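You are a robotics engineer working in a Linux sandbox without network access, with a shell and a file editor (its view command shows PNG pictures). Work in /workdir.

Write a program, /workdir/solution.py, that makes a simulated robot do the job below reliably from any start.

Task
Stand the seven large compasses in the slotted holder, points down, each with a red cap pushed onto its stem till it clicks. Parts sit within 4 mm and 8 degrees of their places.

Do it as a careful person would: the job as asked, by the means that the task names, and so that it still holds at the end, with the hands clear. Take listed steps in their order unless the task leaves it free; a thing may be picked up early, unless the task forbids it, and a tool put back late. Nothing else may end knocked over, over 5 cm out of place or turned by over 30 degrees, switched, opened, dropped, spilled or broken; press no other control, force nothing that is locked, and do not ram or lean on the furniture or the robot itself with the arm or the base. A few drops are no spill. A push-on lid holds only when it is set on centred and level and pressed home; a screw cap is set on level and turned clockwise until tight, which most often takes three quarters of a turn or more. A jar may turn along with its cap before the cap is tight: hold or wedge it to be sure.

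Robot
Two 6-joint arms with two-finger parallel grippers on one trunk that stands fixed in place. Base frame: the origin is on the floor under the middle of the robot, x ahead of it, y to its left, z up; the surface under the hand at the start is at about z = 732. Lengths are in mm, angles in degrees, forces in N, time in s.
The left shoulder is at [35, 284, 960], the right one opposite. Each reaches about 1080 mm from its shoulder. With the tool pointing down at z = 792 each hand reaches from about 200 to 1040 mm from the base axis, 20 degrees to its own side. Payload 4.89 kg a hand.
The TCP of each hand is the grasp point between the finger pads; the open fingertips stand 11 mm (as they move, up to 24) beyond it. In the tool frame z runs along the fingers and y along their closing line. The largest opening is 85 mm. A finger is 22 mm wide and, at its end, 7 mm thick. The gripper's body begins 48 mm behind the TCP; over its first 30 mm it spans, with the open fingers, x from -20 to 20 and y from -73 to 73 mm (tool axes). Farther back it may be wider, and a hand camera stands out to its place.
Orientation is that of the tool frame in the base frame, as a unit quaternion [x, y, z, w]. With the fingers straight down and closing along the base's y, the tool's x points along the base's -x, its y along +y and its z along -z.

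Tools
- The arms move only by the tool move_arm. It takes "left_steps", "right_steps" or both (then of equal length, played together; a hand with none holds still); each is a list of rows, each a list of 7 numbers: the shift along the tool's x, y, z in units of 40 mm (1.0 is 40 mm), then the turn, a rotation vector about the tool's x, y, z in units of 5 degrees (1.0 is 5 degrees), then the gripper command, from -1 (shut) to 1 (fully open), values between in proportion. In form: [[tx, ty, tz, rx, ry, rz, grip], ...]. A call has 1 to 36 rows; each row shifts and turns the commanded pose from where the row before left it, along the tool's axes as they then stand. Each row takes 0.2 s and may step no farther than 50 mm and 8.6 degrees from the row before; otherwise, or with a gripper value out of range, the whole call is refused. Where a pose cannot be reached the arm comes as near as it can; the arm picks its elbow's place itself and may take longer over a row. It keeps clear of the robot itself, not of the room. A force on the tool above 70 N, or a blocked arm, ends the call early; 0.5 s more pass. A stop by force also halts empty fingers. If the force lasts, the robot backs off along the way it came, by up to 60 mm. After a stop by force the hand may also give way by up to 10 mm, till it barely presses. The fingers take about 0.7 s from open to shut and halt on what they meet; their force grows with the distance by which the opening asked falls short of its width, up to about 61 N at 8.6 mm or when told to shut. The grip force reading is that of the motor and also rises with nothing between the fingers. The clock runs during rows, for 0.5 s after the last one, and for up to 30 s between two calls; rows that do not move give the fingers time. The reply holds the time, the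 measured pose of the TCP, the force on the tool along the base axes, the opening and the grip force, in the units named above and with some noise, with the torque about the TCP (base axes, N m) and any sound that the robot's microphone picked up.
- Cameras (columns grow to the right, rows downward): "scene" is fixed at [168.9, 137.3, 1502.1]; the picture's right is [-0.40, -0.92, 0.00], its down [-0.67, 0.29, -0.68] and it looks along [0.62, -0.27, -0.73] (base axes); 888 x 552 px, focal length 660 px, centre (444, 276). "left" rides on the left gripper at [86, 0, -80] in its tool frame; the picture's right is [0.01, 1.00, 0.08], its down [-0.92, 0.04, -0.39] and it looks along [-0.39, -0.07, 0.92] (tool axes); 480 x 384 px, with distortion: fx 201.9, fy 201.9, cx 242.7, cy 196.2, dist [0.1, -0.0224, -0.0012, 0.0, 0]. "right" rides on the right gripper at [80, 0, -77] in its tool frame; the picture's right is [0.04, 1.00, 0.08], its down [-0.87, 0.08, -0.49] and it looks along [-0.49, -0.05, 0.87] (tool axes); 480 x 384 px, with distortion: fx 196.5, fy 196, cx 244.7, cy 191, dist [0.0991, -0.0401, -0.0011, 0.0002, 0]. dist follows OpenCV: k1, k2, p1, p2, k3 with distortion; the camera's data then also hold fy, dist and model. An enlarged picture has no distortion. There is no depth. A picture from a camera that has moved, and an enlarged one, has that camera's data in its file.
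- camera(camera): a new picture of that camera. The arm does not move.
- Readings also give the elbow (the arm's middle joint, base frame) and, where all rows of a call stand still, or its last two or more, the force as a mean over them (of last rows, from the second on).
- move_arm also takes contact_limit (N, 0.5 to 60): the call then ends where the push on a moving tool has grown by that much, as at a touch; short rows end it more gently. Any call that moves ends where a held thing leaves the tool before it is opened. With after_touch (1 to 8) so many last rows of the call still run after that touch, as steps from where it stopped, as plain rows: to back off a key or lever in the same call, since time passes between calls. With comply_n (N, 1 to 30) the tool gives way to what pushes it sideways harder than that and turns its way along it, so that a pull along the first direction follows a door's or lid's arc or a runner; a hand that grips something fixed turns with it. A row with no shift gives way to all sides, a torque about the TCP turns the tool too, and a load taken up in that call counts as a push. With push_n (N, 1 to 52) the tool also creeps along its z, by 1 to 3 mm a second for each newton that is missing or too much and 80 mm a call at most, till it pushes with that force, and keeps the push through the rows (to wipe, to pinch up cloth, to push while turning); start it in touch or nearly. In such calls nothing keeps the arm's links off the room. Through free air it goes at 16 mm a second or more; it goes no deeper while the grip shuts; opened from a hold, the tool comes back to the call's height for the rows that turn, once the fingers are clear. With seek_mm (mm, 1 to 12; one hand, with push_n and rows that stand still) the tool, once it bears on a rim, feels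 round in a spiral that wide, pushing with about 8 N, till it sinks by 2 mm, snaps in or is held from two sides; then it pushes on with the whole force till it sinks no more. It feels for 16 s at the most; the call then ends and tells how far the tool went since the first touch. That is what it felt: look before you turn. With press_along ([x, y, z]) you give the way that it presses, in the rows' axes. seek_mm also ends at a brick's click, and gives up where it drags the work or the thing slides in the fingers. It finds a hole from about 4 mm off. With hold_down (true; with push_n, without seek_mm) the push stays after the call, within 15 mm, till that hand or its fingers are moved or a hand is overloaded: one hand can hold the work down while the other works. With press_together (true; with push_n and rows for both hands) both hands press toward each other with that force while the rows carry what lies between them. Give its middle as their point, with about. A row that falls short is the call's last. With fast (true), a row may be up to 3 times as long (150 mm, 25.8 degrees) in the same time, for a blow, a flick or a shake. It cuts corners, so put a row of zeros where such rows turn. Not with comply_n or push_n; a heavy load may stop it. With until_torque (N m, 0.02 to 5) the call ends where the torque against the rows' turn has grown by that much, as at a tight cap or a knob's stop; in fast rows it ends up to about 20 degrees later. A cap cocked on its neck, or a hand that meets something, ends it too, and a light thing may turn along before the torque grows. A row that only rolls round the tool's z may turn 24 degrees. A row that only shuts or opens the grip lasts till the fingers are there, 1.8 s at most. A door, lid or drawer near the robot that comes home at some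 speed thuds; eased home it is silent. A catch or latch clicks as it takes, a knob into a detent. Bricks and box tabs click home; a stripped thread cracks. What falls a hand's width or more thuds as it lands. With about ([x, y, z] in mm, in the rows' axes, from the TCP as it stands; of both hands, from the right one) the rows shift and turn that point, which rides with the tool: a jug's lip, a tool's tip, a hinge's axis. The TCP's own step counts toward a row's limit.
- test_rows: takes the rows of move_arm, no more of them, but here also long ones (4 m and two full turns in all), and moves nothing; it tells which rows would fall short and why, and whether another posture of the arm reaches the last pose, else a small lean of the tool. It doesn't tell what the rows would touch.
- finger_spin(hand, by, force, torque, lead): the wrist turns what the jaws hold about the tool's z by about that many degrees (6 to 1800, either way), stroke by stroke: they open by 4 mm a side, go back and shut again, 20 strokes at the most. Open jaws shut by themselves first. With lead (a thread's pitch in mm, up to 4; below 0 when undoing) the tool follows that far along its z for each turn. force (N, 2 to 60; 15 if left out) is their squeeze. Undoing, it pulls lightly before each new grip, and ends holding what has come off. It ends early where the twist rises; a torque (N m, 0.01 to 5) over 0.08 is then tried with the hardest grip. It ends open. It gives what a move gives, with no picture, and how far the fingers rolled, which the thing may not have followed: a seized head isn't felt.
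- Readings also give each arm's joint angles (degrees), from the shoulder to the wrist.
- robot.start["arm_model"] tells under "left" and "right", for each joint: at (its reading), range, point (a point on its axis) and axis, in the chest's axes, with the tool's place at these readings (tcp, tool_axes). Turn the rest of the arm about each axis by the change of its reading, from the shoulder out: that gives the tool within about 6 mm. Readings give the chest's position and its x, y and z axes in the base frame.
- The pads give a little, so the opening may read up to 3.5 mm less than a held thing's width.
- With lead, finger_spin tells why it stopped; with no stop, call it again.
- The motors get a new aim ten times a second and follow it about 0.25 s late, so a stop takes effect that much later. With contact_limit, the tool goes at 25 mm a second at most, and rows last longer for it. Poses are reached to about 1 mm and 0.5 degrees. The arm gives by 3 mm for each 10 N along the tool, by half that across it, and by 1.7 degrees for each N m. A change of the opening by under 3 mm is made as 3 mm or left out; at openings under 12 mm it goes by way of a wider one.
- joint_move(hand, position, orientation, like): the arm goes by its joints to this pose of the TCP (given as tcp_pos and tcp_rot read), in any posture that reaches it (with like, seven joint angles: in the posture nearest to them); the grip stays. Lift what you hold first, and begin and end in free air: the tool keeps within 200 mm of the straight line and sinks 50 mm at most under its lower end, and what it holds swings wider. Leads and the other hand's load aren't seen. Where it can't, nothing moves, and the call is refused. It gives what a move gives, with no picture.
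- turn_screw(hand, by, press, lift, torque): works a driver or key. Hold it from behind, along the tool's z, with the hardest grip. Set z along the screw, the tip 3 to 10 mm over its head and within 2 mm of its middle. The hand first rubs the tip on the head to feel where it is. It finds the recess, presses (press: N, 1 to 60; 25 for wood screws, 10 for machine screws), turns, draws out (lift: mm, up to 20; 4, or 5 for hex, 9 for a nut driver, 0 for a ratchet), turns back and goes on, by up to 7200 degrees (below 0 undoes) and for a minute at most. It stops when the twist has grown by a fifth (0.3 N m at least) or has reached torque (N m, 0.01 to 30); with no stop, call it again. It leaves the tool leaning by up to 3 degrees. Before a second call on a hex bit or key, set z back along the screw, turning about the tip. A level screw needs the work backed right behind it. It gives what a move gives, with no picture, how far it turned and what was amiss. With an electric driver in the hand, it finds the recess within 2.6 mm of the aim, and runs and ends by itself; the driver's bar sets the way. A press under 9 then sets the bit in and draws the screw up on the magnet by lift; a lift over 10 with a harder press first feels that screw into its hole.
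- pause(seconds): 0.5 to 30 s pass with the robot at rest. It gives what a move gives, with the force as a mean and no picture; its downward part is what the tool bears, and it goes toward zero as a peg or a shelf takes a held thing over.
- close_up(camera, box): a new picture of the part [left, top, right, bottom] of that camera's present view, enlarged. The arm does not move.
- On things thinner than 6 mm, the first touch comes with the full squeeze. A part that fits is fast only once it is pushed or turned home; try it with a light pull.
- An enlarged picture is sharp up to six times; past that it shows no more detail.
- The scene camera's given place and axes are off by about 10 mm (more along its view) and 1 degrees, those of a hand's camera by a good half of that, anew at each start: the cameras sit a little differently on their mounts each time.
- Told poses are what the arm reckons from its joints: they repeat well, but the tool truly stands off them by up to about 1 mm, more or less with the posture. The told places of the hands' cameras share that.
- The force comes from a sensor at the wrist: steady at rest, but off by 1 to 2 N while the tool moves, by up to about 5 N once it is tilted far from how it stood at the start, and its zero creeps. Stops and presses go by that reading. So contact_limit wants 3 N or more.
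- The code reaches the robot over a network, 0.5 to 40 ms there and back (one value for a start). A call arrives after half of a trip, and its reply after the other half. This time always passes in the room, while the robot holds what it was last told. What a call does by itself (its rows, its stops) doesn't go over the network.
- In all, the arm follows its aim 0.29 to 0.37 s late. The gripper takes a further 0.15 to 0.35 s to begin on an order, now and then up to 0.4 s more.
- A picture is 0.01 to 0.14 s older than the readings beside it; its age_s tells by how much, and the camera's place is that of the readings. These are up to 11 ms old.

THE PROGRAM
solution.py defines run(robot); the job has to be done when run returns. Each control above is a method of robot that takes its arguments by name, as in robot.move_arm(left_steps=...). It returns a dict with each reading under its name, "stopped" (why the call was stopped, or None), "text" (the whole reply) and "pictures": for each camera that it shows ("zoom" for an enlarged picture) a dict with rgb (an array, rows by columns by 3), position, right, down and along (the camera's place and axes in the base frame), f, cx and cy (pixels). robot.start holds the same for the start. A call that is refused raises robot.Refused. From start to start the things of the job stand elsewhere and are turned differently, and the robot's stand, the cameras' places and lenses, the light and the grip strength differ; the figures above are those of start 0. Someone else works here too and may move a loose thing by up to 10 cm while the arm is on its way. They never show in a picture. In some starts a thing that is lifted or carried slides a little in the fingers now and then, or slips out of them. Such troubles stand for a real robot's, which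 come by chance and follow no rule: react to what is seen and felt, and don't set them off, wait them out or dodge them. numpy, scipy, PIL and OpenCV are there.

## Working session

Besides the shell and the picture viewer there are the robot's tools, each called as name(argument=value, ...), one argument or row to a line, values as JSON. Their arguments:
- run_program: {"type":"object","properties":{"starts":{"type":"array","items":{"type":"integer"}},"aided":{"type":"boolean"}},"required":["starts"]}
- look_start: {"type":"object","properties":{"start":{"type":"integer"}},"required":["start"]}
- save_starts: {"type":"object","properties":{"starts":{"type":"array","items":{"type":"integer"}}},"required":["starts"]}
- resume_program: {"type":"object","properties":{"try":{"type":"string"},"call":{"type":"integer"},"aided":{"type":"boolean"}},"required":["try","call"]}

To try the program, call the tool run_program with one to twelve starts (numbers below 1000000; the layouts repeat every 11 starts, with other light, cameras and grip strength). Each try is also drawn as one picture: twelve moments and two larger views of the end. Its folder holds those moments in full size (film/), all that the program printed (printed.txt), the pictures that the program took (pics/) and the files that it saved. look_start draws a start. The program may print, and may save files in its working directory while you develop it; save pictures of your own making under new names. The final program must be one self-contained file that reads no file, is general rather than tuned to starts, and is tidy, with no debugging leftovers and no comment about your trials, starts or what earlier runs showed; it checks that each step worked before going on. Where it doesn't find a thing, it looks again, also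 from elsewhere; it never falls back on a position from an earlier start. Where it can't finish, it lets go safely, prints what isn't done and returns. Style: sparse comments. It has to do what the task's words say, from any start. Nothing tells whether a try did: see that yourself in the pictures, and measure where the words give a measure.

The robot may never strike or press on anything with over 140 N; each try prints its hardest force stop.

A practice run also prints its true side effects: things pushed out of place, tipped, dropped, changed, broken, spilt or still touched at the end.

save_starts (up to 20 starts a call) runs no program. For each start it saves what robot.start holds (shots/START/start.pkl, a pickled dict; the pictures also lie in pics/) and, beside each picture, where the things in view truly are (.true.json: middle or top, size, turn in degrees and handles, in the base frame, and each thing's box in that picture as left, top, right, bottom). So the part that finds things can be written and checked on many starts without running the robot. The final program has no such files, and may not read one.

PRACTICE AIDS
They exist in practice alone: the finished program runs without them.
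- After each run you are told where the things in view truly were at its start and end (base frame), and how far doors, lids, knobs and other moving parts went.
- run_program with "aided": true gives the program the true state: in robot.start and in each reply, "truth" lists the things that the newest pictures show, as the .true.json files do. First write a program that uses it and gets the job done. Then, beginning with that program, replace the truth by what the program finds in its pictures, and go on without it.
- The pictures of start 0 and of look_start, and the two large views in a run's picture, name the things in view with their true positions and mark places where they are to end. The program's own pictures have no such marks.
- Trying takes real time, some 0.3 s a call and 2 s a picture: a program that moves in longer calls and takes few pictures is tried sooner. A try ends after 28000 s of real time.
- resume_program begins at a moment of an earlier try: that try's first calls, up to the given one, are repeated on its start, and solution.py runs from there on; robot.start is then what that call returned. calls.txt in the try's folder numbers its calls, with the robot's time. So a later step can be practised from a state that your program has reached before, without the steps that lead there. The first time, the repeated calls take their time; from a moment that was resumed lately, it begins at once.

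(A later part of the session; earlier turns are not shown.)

View /tmp/m1.png

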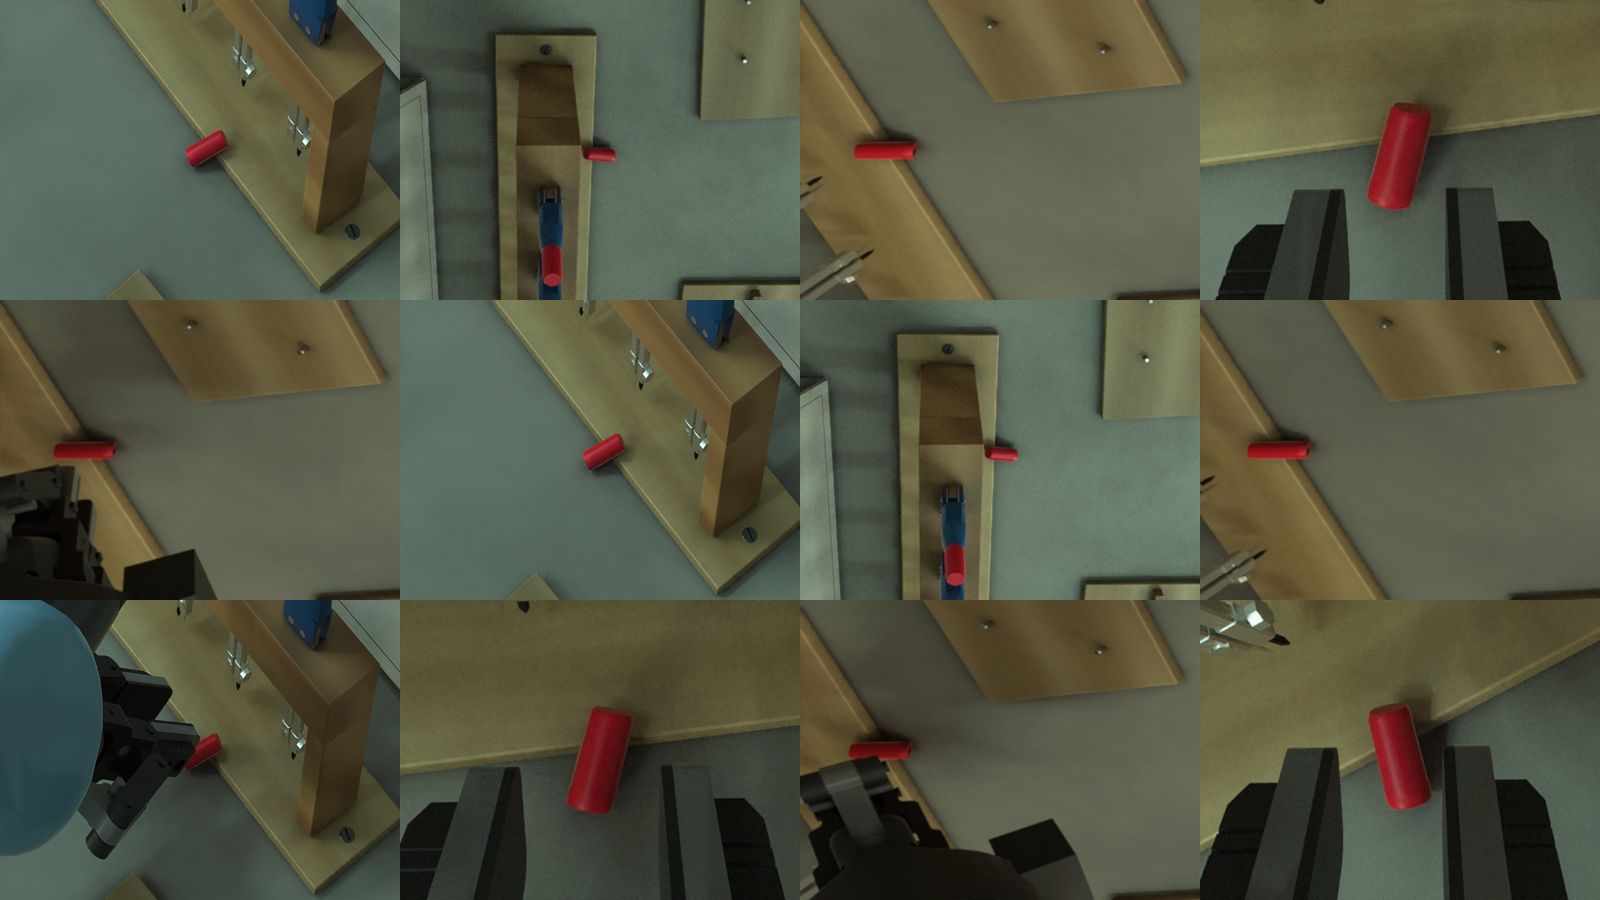

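```bash
cd /workdir; cat src/a_base.py src/b_view.py
```

```text
"""Stand seven compasses in the slotted holder and push a red cap onto each stem."""
import copy
import dataclasses
import functools
import itertools

import cv2
import numpy as np
from scipy import ndimage
from scipy.optimize import least_squares
from scipy.spatial.distance import cdist
from scipy.spatial.transform import Rotation

EX, EY, UP = np.eye(3)
COUNT = 7
OPEN = 85.0
TABLE_GUESS = 732.0
WORK_X, WORK_Y = (230, 1230), (-660, 660)
LEVEL = {"red": 5.0, "blue": 20.0}
AREA = {"red": (50, 330), "blue": (250, 1150)}
PITCH, HOLDER_HEIGHT = 45.0, 106.5
STEM_RADIUS, HEAD_LENGTH, COMPASS_LENGTH = 2.25, 61.0, 155.0
RIVET_X, RIVET_Y, RIVET_Z = 4.2, 6.0, -55.2
CAP_RADIUS, CAP_LENGTH = 4.5, 21.0
LEAFLET_WIDTH, LEAFLET_LEAN = 390.0, 30.0
BOARD_HEIGHT, PEG_HEIGHT, LITTER_HEIGHT, UNSEEN_HEIGHT = 6.0, 11.0, 28.0, 300.0
# Where a hand's camera goes for an overview, on its own side: place, point looked at, turn of the picture.
TOUR = (((500, 200, 460), (680, 100), 0), ((750, 150, 450), (850, 50), 0), ((820, 300, 430), (750, 50), -100),
        ((380, 20, 430), (750, 100), 20))
STEM_PLAY = np.array([12.0, 8.2, 0.0])  # how far a stem sways along its slot and across it
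HOOK_TILT, HOOK_FORCE, HOOK_REACH = 14.0, 9.0, 15.0
PRESS_FORCE = 60.0
PATIENCE = 4
TRAVEL_GAP = 18.0
JOINT_REACH = np.array([15, 14, 9, 5, 4.5, 2.5])  # mm that the hand moves for a degree of each joint


# ---------------------------------------------------------------- geometry

def norm(v):
    return np.linalg.norm(v, axis=-1)


def unit(v):
    v = np.asarray(v, float)
    return v / np.maximum(norm(v), 1e-12)[..., None]


def flat(v):
    return np.asarray(v, float) * [1, 1, 0]


def heading(degrees, rise=0.0):
    a, e = np.radians([degrees, rise])
    return np.array([np.cos(a) * np.cos(e), np.sin(a) * np.cos(e), np.sin(e)])


def angle(a, b):
    return np.degrees(np.arccos(np.clip(np.sum(unit(a) * unit(b), -1), -1, 1)))


def pose(R=np.eye(3), p=(0, 0, 0)):
    T = np.eye(4)
    T[:3, :3], T[:3, 3] = R, p
    return T


def frame(p, z, x):
    """The pose at p with that z axis and its x axis as near to x as it can be."""
    z = unit(z)
    x = unit(x - z * (z @ x))
    return pose(np.column_stack([x, np.cross(z, x), z]), p)


def inv(T):
    return pose(T[:3, :3].T, -T[:3, :3].T @ T[:3, 3])


def apply(T, points):
    return np.asarray(points, float) @ T[:3, :3].T + T[:3, 3]


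def turn(axis, degrees):
    return pose(cv2.Rodrigues(np.radians(degrees) * np.asarray(axis, float))[0])


def twist(v):
    """The pose of a shift v[:3] (mm) and a rotation vector v[3:6] (degrees)."""
    return pose(cv2.Rodrigues(np.radians(np.asarray(v[3:6], float)))[0], v[:3])


def untwist(T):
    return np.r_[T[:3, 3], Rotation.from_matrix(T[:3, :3]).as_rotvec(degrees=True)]


def moved(T, shift):
    return pose(T[:3, :3], T[:3, 3] + shift)


def straight(A, B, mm, degrees):
    """Poses on the straight way from A (left out) to B."""
    v = untwist(inv(A) @ B)
    n = max(1, int(np.ceil(max(norm(v[:3]) / mm, norm(v[3:]) / degrees))))
    return [A @ twist(v * (i + 1) / n) for i in range(n)]


def through(poses, mm, degrees):
    return [T for A, B in zip(poses, poses[1:]) for T in straight(A, B, mm, degrees)]


# ---------------------------------------------------------------- kinematics

class Chain:
    """Closed-form kinematics of one arm; the left one is the right one's mirror image."""

    def __init__(self, model, chest):
        p, axes = np.array(model["point"]), np.array(model["axis"])
        self.base = p[0] + chest
        self.mirror = np.array([1, np.sign(axes[0][2]), 1])
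        self.shoulder = norm(p[1] - p[0])
        self.upper = norm(np.cross(p[3] - p[1], axes[1]))
        self.fore = norm(np.cross(p[4] - p[3], axes[1]))
        self.side = abs((p[5] - p[0]) @ axes[1])
        self.link = abs((p[6] - p[5]) @ axes[5])
        self.tool = abs((model["tcp"] - p[5]) @ axes[6])
        self.limits = np.delete(np.array(model["range"]), 2, 0) + [6, -6]
        self.limits[[2, 4], 0] = 14, 15

    def _parts(self, q):
        q = np.radians(q)
        r = np.array([np.cos(q[0]), np.sin(q[0]), 0])
        n = np.array([-r[1], r[0], 0])
        elbow = self.upper * (UP * np.cos(q[1]) + r * np.sin(q[1]))
        wrist = elbow + self.fore * (UP * np.cos(q[1] + q[2]) + r * np.sin(q[1] + q[2]))
        phi = q[1] + q[2] - q[3]
        w = r * np.cos(phi) - UP * np.sin(phi)
        t = -UP * np.cos(phi) - r * np.sin(phi)
        z = t * np.sin(q[4]) + n * np.cos(q[4])
        y = n * np.sin(q[4]) - t * np.cos(q[4])
        return n, elbow, wrist, w, y * np.sin(q[5]) - w * np.cos(q[5]), z

    def forward(self, q):
        n, _, wrist, w, x, z = self._parts(q)
        p = wrist + self.side * n + self.link * w + self.tool * z
        return frame(self.base + p * self.mirror, z * self.mirror, x * self.mirror)

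    def solve(self, T):
        """Joint angles for the tool pose T with elbow and wrist bent as at the start, or None."""
        x, z = T[:3, 0] * self.mirror, T[:3, 2] * self.mirror
        centre = (T[:3, 3] - self.base) * self.mirror - self.tool * z
        reach = np.hypot(centre[0], centre[1])
        if reach < 2 * self.side:
            return None
        pan = np.arctan2(centre[1], centre[0]) - np.arcsin(self.side / reach)
        r = np.array([np.cos(pan), np.sin(pan), 0])
        n = np.array([-r[1], r[0], 0])
        bend = np.arccos(min(1.0, max(-1.0, n @ z)))
        phi = np.arctan2(-z @ r, -z[2])
        w = r * np.cos(phi) - UP * np.sin(phi)
        wrist = centre - self.link * w
        a, b = wrist @ r, wrist[2]
        cosine = (a * a + b * b - self.upper ** 2 - self.fore ** 2) / (2 * self.upper * self.fore)
        if abs(cosine) >= 1:
            return None
        elbow = np.arccos(cosine)
        lift = np.arctan2(a, b) - np.arctan2(self.fore * np.sin(elbow), self.upper + self.fore * cosine)
        y = n * np.sin(bend) + (UP * np.cos(phi) + r * np.sin(phi)) * np.cos(bend)
        q = np.degrees([pan, lift, elbow, lift + elbow - phi, bend, np.arctan2(x @ y, -x @ w)])
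        return q if self.slack(q) >= 0 else None

    def slack(self, q):
        bend = np.interp(q[5] % 180, (8, 24, 90, 122), (161, 144, 145, 161))  # bent farther, the flange meets the wrist
        return min((q - self.limits[:, 0]).min(), (self.limits[:, 1] - q).min(), bend - q[4])

    def balls(self, q):
        """Spheres (x, y, z, radius) that cover the arm up to the gripper."""
        n, elbow, wrist, w, _, z = self._parts(q)
        second = wrist + self.side * n
        centre = second + self.link * w
        links = [(self.shoulder * n, elbow + self.shoulder * n, 62, 9),
                 (elbow + self.shoulder * n, elbow, 64, 3), (elbow + 7 * n, wrist + 7 * n, 48, 11),
                 (wrist - 15 * n, second, 47, 5), (second - 25 * w, centre, 47, 4),
                 (centre - 25 * z, centre + 90 * z, 45, 4)]
        return np.vstack([np.c_[self.base + np.linspace(a, b, k) * self.mirror, np.full(k, radius)]
                          for a, b, radius, k in links])


# ---------------------------------------------------------------- pictures

class Camera:
    """What is learnt about a camera: the error of its told pose, and its colour cast."""

    def __init__(self, name):
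        self.name, self.mount, self.white = name, np.eye(4), np.ones(3)


class View:
    def __init__(self, camera, picture):
        self.camera = camera
        self.shift, self.slack = np.zeros(3), 0.7
        self.screens = []
        self.rgb = np.asarray(picture["rgb"], np.uint8)
        self.size = np.array(self.rgb.shape[1::-1])
        u, _, vt = np.linalg.svd(np.column_stack([picture[k] for k in ("right", "down", "along")]))
        self.told = pose(u @ vt, picture["position"])
        self.f = np.array([picture["f"], picture.get("fy", picture["f"])], float)
        self.centre = np.array([picture["cx"], picture["cy"]]) - 0.5
        self.dist = np.array(picture.get("dist", np.zeros(5)), float)

    @property
    def pose(self):
        return moved(self.told @ self.camera.mount, self.shift)

    @property
    def eye(self):
        return self.pose[:3, 3]

    def project(self, points, T=None):
        p = apply(inv(self.pose if T is None else T), points)
        xy = p[..., :2] / np.maximum(p[..., 2:], 1e-3)
        if self.dist.any():
            k1, k2, p1, p2, k3 = self.dist
            x, y = xy[..., 0], xy[..., 1]
            r2 = np.minimum(x * x + y * y, 3.0)
            gain = 1 + r2 * (k1 + r2 * (k2 + r2 * k3))
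            xy = np.stack([x * gain + 2 * p1 * x * y + p2 * (r2 + 2 * x * x),
                           y * gain + p1 * (r2 + 2 * y * y) + 2 * p2 * x * y], -1)
        return xy * self.f + self.centre

    def rays(self, pixels):
        pixels = np.asarray(pixels, float)
        p = np.ones(pixels.shape[:-1] + (3,))
        p[..., :2] = (pixels - self.centre) / self.f
        for _ in range(12 if self.dist.any() else 0):
            p[..., :2] += 0.8 * (pixels - self.project(p, np.eye(4))) / self.f
        return unit(p @ self.pose[:3, :3].T)

    def on_level(self, pixels, z):
        d = self.rays(pixels)
        return self.eye + d * (z - self.eye[2]) / np.minimum(d[..., 2:], -1e-3)

    def sees(self, points, border=0):
        uv = self.project(points)
        return np.all((uv >= border) & (uv <= self.size - 1 - border), -1)

    def hidden(self, points):
        return np.any([np.zeros(len(points), bool)] + [screen(self.eye, points) for screen in self.screens], 0)

    def scale(self, point):
        """Pixels per millimetre at that point."""
        return self.f[0] / np.maximum(apply(inv(self.pose), point)[..., 2], 1.0)

    @property
    @functools.lru_cache(4)
    def colour(self):
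        return cv2.GaussianBlur((self.rgb / self.camera.white).astype(np.float32), (0, 0), 0.6)

    @property
    @functools.lru_cache(4)
    def tones(self):
        r, g, b = np.moveaxis(self.colour, -1, 0)
        total = r + g + b + 30
        return {"red": np.minimum(r - g, r - 2 * g + b) / total,
                "blue": np.minimum(b - r, 2.5 * (b - g)) / total,
                "wood": np.minimum(r - b, 3 * (g - b)) / total,
                "light": np.log(total)}

    def blobs(self, tone):
        """Patches of that tone, each as an array of its pixels."""
        image = self.tones[tone]
        low, high = {"red": (0.12, 0.2), "blue": (0.09, 0.14)}[tone]
        labels, _ = ndimage.label(image > low)
        found = []
        for i, box in enumerate(ndimage.find_objects(labels)):
            mask = labels[box] == i + 1
            if mask.sum() >= 6 and image[box][mask].max() > high:
                mask &= image[box] > 0.4 * np.percentile(image[box][mask], 85)
                rows, columns = np.nonzero(ndimage.binary_fill_holes(mask))
                found.append(np.c_[columns + box[1].start, rows + box[0].start])
        return found

    def area(self, pixels, z):
        """The size in square millimetres of a patch that lies at height z."""
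        middle = pixels.mean(0)
        ray = self.rays([middle, middle + [1, 0], middle + [0, 1]])
        return len(pixels) * norm(np.cross(ray[1] - ray[0], ray[2] - ray[0])) * norm(self.on_level(middle, z) - self.eye) ** 2

    def spots(self, tone, z):
        """Middles of the whole patches that have the size of a cap (red) or a compass head (blue) at height z."""
        least, most = AREA[tone]
        whole = [p for p in self.blobs(tone) if p.min() > 0 and np.all(p.max(0) < self.size - 1)]
        return np.reshape([p.mean(0) for p in whole if self.rays(p.mean(0))[2] < -0.4 and least < self.area(p, z) < most], (-1, 2))

    def mask(self, tone, z):
        """The patches of that tone, but for those too large to be a few caps or heads."""
        mask = np.zeros(self.rgb.shape[:2], np.float32)
        for pixels in self.blobs(tone):
            mask[pixels[:, 1], pixels[:, 0]] = self.area(pixels, z) < 5 * AREA[tone][1]
        return mask


def sample(image, pixels):
    pixels = np.asarray(pixels, np.float32)
    grid = pixels.reshape(len(pixels), -1, 2)
    values = cv2.remap(image, grid, None, cv2.INTER_LINEAR, borderMode=cv2.BORDER_REPLICATE)
    return values.reshape(pixels.shape[:-1] + image.shape[2:])


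def level_grid(z, step):
    x, y = np.meshgrid(np.arange(*WORK_X, step), np.arange(*WORK_Y, step), indexing="ij")
    return np.stack([x, y, np.full(x.shape, z)], -1)


def in_work_area(p):
    return WORK_X[0] < p[0] < WORK_X[1] and WORK_Y[0] < p[1] < WORK_Y[1]


def balance(camera, views, table):
    """Take the table's colour as grey."""
    grid = level_grid(table, 15).reshape(-1, 3)
    colours = np.vstack([sample(v.rgb, v.project(grid[v.sees(grid)])) for v in views if v.sees(grid).any()]) + 1.0
    colours = colours[colours.sum(1) > 0.7 * np.median(colours.sum(1))]
    camera.white = np.median(colours / colours.mean(1, keepdims=True), 0)


# ---------------------------------------------------------------- calibration

def match_spots(views, table, slack, gate):
    """Group the spots of all views into tracks: (tone, [(view, pixel, place on its level), ...])."""
    seen = []
    for view in views:
        spots = [(tone, uv, view.on_level(uv, table + z)) for tone, z in LEVEL.items()
                 for uv in view.spots(tone, table + z)]
        seen.append((view, [s for s in spots if in_work_area(s[2])]))
    tracks = []
    for view, spots in seen:
        pairs = []
        if spots and tracks:
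            places = np.array([np.median([p for _, _, p in t], 0) for _, t in tracks])
            weight = np.array([min(len(t), 3) for _, t in tracks])
            gaps = places[None] - np.array([s[2] for s in spots])[:, None]
            gaps[np.array([[s[0] != tone for tone, _ in tracks] for s in spots])] = 1e4
            shift = max([np.zeros(3), *gaps[norm(gaps) < slack]], key=lambda s: (
                weight * np.exp(-(norm(gaps - s) / gate) ** 2)).max(1).sum() - norm(s) / 50)
            spots = [(tone, uv, p + shift) for tone, uv, p in spots]
            d = norm(gaps - shift)
            pairs = [(i, j) for i, j in enumerate(d.argmin(1)) if d[i, j] < gate and d[:, j].argmin() == i]
        for i, (tone, uv, p) in enumerate(spots):
            if i in dict(pairs):
                tracks[dict(pairs)[i]][1].append((view, uv, p))
            else:
                tracks.append((tone, [(view, uv, p)]))
    return [t for t in tracks if len(t[1]) >= 3]


def adjust(tracks, table):
    """Bundle adjustment of the cameras' mounts and the tracked points; gives the points and their misfit (mm)."""
    views = list(dict.fromkeys(v for _, t in tracks for v, _, _ in t))
    cameras = list(dict.fromkeys(v.camera for v in views))
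    points = np.array([np.median([v.on_level(uv, p[2]) for v, uv, p in t], 0) for _, t in tracks])
    noise = np.array([1.2 if tone == "blue" else 0.4 for tone, _ in tracks])
    levels, data = points[:, 2].copy(), []
    for view in views:
        index, pixels = zip(*[(j, uv) for j, (_, t) in enumerate(tracks) for v, uv, _ in t if v is view])
        data.append((view, cameras.index(view.camera), np.array(index), view.rays(pixels) @ view.pose[:3, :3]))
    spread = np.array([np.repeat([6, 0.6], 3) * (2 if c.name == "scene" else 1) for c in cameras])

    def misses(x):
        mounts, p = x[:spread.size].reshape(-1, 6), x[spread.size:].reshape(-1, 3)
        return np.vstack([np.cross(apply(inv(v.told @ twist(mounts[c])), p[j]), rays) for v, c, j, rays in data])

    index = np.concatenate([d[2] for d in data])
    x = np.r_[np.ravel([untwist(c.mount) for c in cameras]), points.ravel()]
    for tolerance in (30, 8, 4, 2.5, 2.5):
        weight = 1 / noise[index] / np.hypot(1, norm(misses(x)) / noise[index] / tolerance) ** 2
        x = least_squares(lambda x: np.r_[(misses(x) * weight[:, None]).ravel(), x[:spread.size] / spread.ravel(),
                                          (x[spread.size + 2::3] - levels) / 40], x, method="lm", xtol=1e-4).x
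    for camera, mount in zip(cameras, x[:spread.size].reshape(-1, 6)):
        camera.mount = twist(mount)
    misfit = norm(misses(x))
    return x[spread.size:].reshape(-1, 3), np.array([np.median(misfit[index == j]) for j in range(len(tracks))])


def calibrate(views, table):
    """Set the cameras' mounts from the caps and heads that several views share; gives the table's height."""
    for slack, gate in ((120, 14), (120, 11), (15, 9), (0, 7)):
        tracks = match_spots(views, table, slack, gate)
        if len(tracks) < 4:
            return None, []
        points, misfit = adjust(tracks, table)
        under = points[:, 2] - [LEVEL[tone] for tone, _ in tracks]
        good = (misfit < 3) & (abs(under - table) < 30)
        if good.sum() < 4:
            return None, []
        table = np.median(under[good])
    return table, [t for t, ok in zip(tracks, good) if ok]


def slot_map(view, z):
    """How much each pixel looks like a small dark opening in wood."""
    size = int(max(5, 13 * view.f[0] / max(view.eye[2] - z, 100))) | 1
    disc = cv2.getStructuringElement(cv2.MORPH_ELLIPSE, (size, size))
    dark = cv2.morphologyEx(view.tones["light"], cv2.MORPH_BLACKHAT, disc)
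    wood = cv2.blur((view.tones["wood"] > 0.07).astype(np.float32), (size, size))
    return np.minimum(dark, 0.5) * np.clip(4 * wood - 2.6, 0, 1)


def find_holder(views, table):
    """Rough pose of the row of slots, and how clearly it shows."""
    best = (0, None)
    steps = np.arange(2 * COUNT - 1) / 2 - (COUNT - 1) / 2
    maps = [slot_map(v, table + HOLDER_HEIGHT) for v in views]

    def evidence(points):
        return sum(sample(m, v.project(points)) * v.sees(points) for v, m in zip(views, maps)) / len(views)

    for z in table + HOLDER_HEIGHT + np.array([0, -4, 4, -8, 8]):
        grid = level_grid(z, 3)
        image = cv2.GaussianBlur(evidence(grid), (0, 0), 1.5)
        peak = (image == ndimage.maximum_filter(image, 7)) & (image > 0.01)
        peaks = grid[peak][np.argsort(-image[peak])[:120]]
        i, j = np.nonzero(np.triu(abs(norm(peaks[:, None] - peaks) / (COUNT - 1) / PITCH - 1) < 0.06))
        for a, b in zip(peaks[i], peaks[j]):
            along = (b - a) / (COUNT - 1)
            line = (a + b) / 2 + steps[:, None] * along
            across = np.cross(UP, unit(along))
            e = evidence(line[:, None, None] + np.outer([0, -10, 10], across)[:, None] + np.outer([-6, 0, 6], unit(along))).mean(-1)
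            score = np.sort(e[::2, 0] - e[::2, 1:].max(1))[:4].mean() - e[1::2, 0].mean()
            if score > best[0]:
                best = (score, frame((a + b) / 2, UP, along))
    return best


def find_leaflet(views, holder):
    """A box round the leaflet, which leans back behind the holder: the plane on which the views' marks coincide."""
    step, lean = 4.0, turn(EX, LEAFLET_LEAN)
    u, d, h = np.arange(-480, 481, step), np.arange(0, 220, step), np.arange(20, 280, step)
    foot = holder @ pose(p=[0, 0, -HOLDER_HEIGHT])
    grid = apply(foot, u[:, None, None, None] * EX - d[:, None, None] * EY + h[:, None] * lean[:3, 2])
    total, squares, count = np.zeros((3, *grid.shape[:-1]))
    for view in views:
        size, light, seen = min(view.scale(grid.mean((0, 1, 2))), 2), view.tones["light"], view.sees(grid)
        marks = np.tanh(12 * (cv2.GaussianBlur(light, (0, 0), 2 * size) - cv2.GaussianBlur(light, (0, 0), 5 * size)))
        values = sample(marks, view.project(grid)) * seen
        total, squares, count = total + values, squares + values ** 2, count + seen
    agreement = ((total ** 2 - squares) / np.maximum(count * (count - 1), 6)).mean(-1)
    best = (1.0, (foot @ pose(p=[0, -42, 0]) @ lean, (-450, -200, 0), (450, 0, 350)))
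    for yaw, back in itertools.product(np.arange(-14, 14.1, 0.5), np.arange(20, 200, 2)):
        line = ndimage.map_coordinates(agreement, [np.arange(len(u)), (back - u * np.tan(np.radians(yaw))) / step], order=1)
        run = np.cumsum(line - 0.035)
        end = np.argmax(run - np.minimum.accumulate(run))
        begin = np.argmin(run[:end + 1])
        if run[end] - run[begin] > best[0]:
            spare = max(18, LEAFLET_WIDTH - (u[end] - u[begin]))
            T = foot @ pose(p=[0, 4 - back, 0]) @ turn(UP, yaw) @ lean
            best = (run[end] - run[begin], (T, (u[begin] - spare, -200, 0), (u[end] + spare, 0, 335)))
    log("leaflet", best[0], best[1][1:], untwist(inv(foot) @ best[1][0]))
    return best[1]


def agreed_spots(views, tone, room):
    """Points just over the table at which most of the views that see them show that tone, the likeliest first."""
    heights, radius, step = ((5, 11, 19), 11, 3) if tone == "red" else ((7, 19, 32, 48), 22, 5)
    masks = [v.mask(tone, room.table) for v in views]
    grid = np.array([level_grid(room.table + z, step) for z in heights])
    shape, grid = grid.shape[:-1], grid.reshape(-1, *grid.shape[2:])
    votes = np.array([sample(m, v.project(grid)) * v.sees(grid) for v, m in zip(views, masks)]).reshape(len(views), -1)
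    grid = grid.reshape(-1, 3)
    likely = np.flatnonzero(votes.sum(0) > 1.3)
    shown = np.array([v.sees(grid[likely]) & ~v.hidden(grid[likely]) for v in views])
    agreement = np.zeros(len(grid))
    count = (votes[:, likely] * shown).sum(0)
    agreement[likely] = (count > 1.3) * count / (shown.sum(0) + 0.5)
    agreement = ndimage.gaussian_filter(agreement.reshape(shape), (0, 0.25 * radius / step, 0.25 * radius / step)).ravel()
    spots = []
    for i in likely[np.argsort(-agreement[likely])]:
        if agreement[i] > 0.42 and all(norm(flat(grid[i] - s)) > radius for s in spots):
            spots.append(grid[i])
    return spots[:20]


def bare_spots(views, room, things):
    """Points of the table, and how far the bare table reaches round each: up to where most views show an edge or wood."""
    step = 5
    grid = level_grid(room.table, step)
    points, votes = grid.reshape(-1, 3), 0
    for view in views:
        wood, light = (sample(view.tones[k], view.project(grid)) for k in ("wood", "light"))
        bare = (ndimage.gaussian_gradient_magnitude(light, 1) < 0.025) & (wood < 0.06)
        votes = votes + (view.sees(points) & ~view.hidden(points)) * np.where(bare, 1, -1).ravel()
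    free = (votes > 0) & (apply(inv(room.holder), points)[:, 1] > 30)
    for thing in things:
        free &= cdist(flat(points), flat(np.linspace(*thing.ends, 9))).min(1) > 14
    clear = ndimage.distance_transform_edt(np.pad(free.reshape(grid.shape[:2]), 1))[1:-1, 1:-1] * step
    labels, _ = ndimage.label(clear > 10)
    near = labels[(labels > 0) & (norm(grid - room.holder[:3, 3]) < 450)]
    return np.dstack([grid, clear * (labels == np.bincount(near, minlength=1).argmax())])
```

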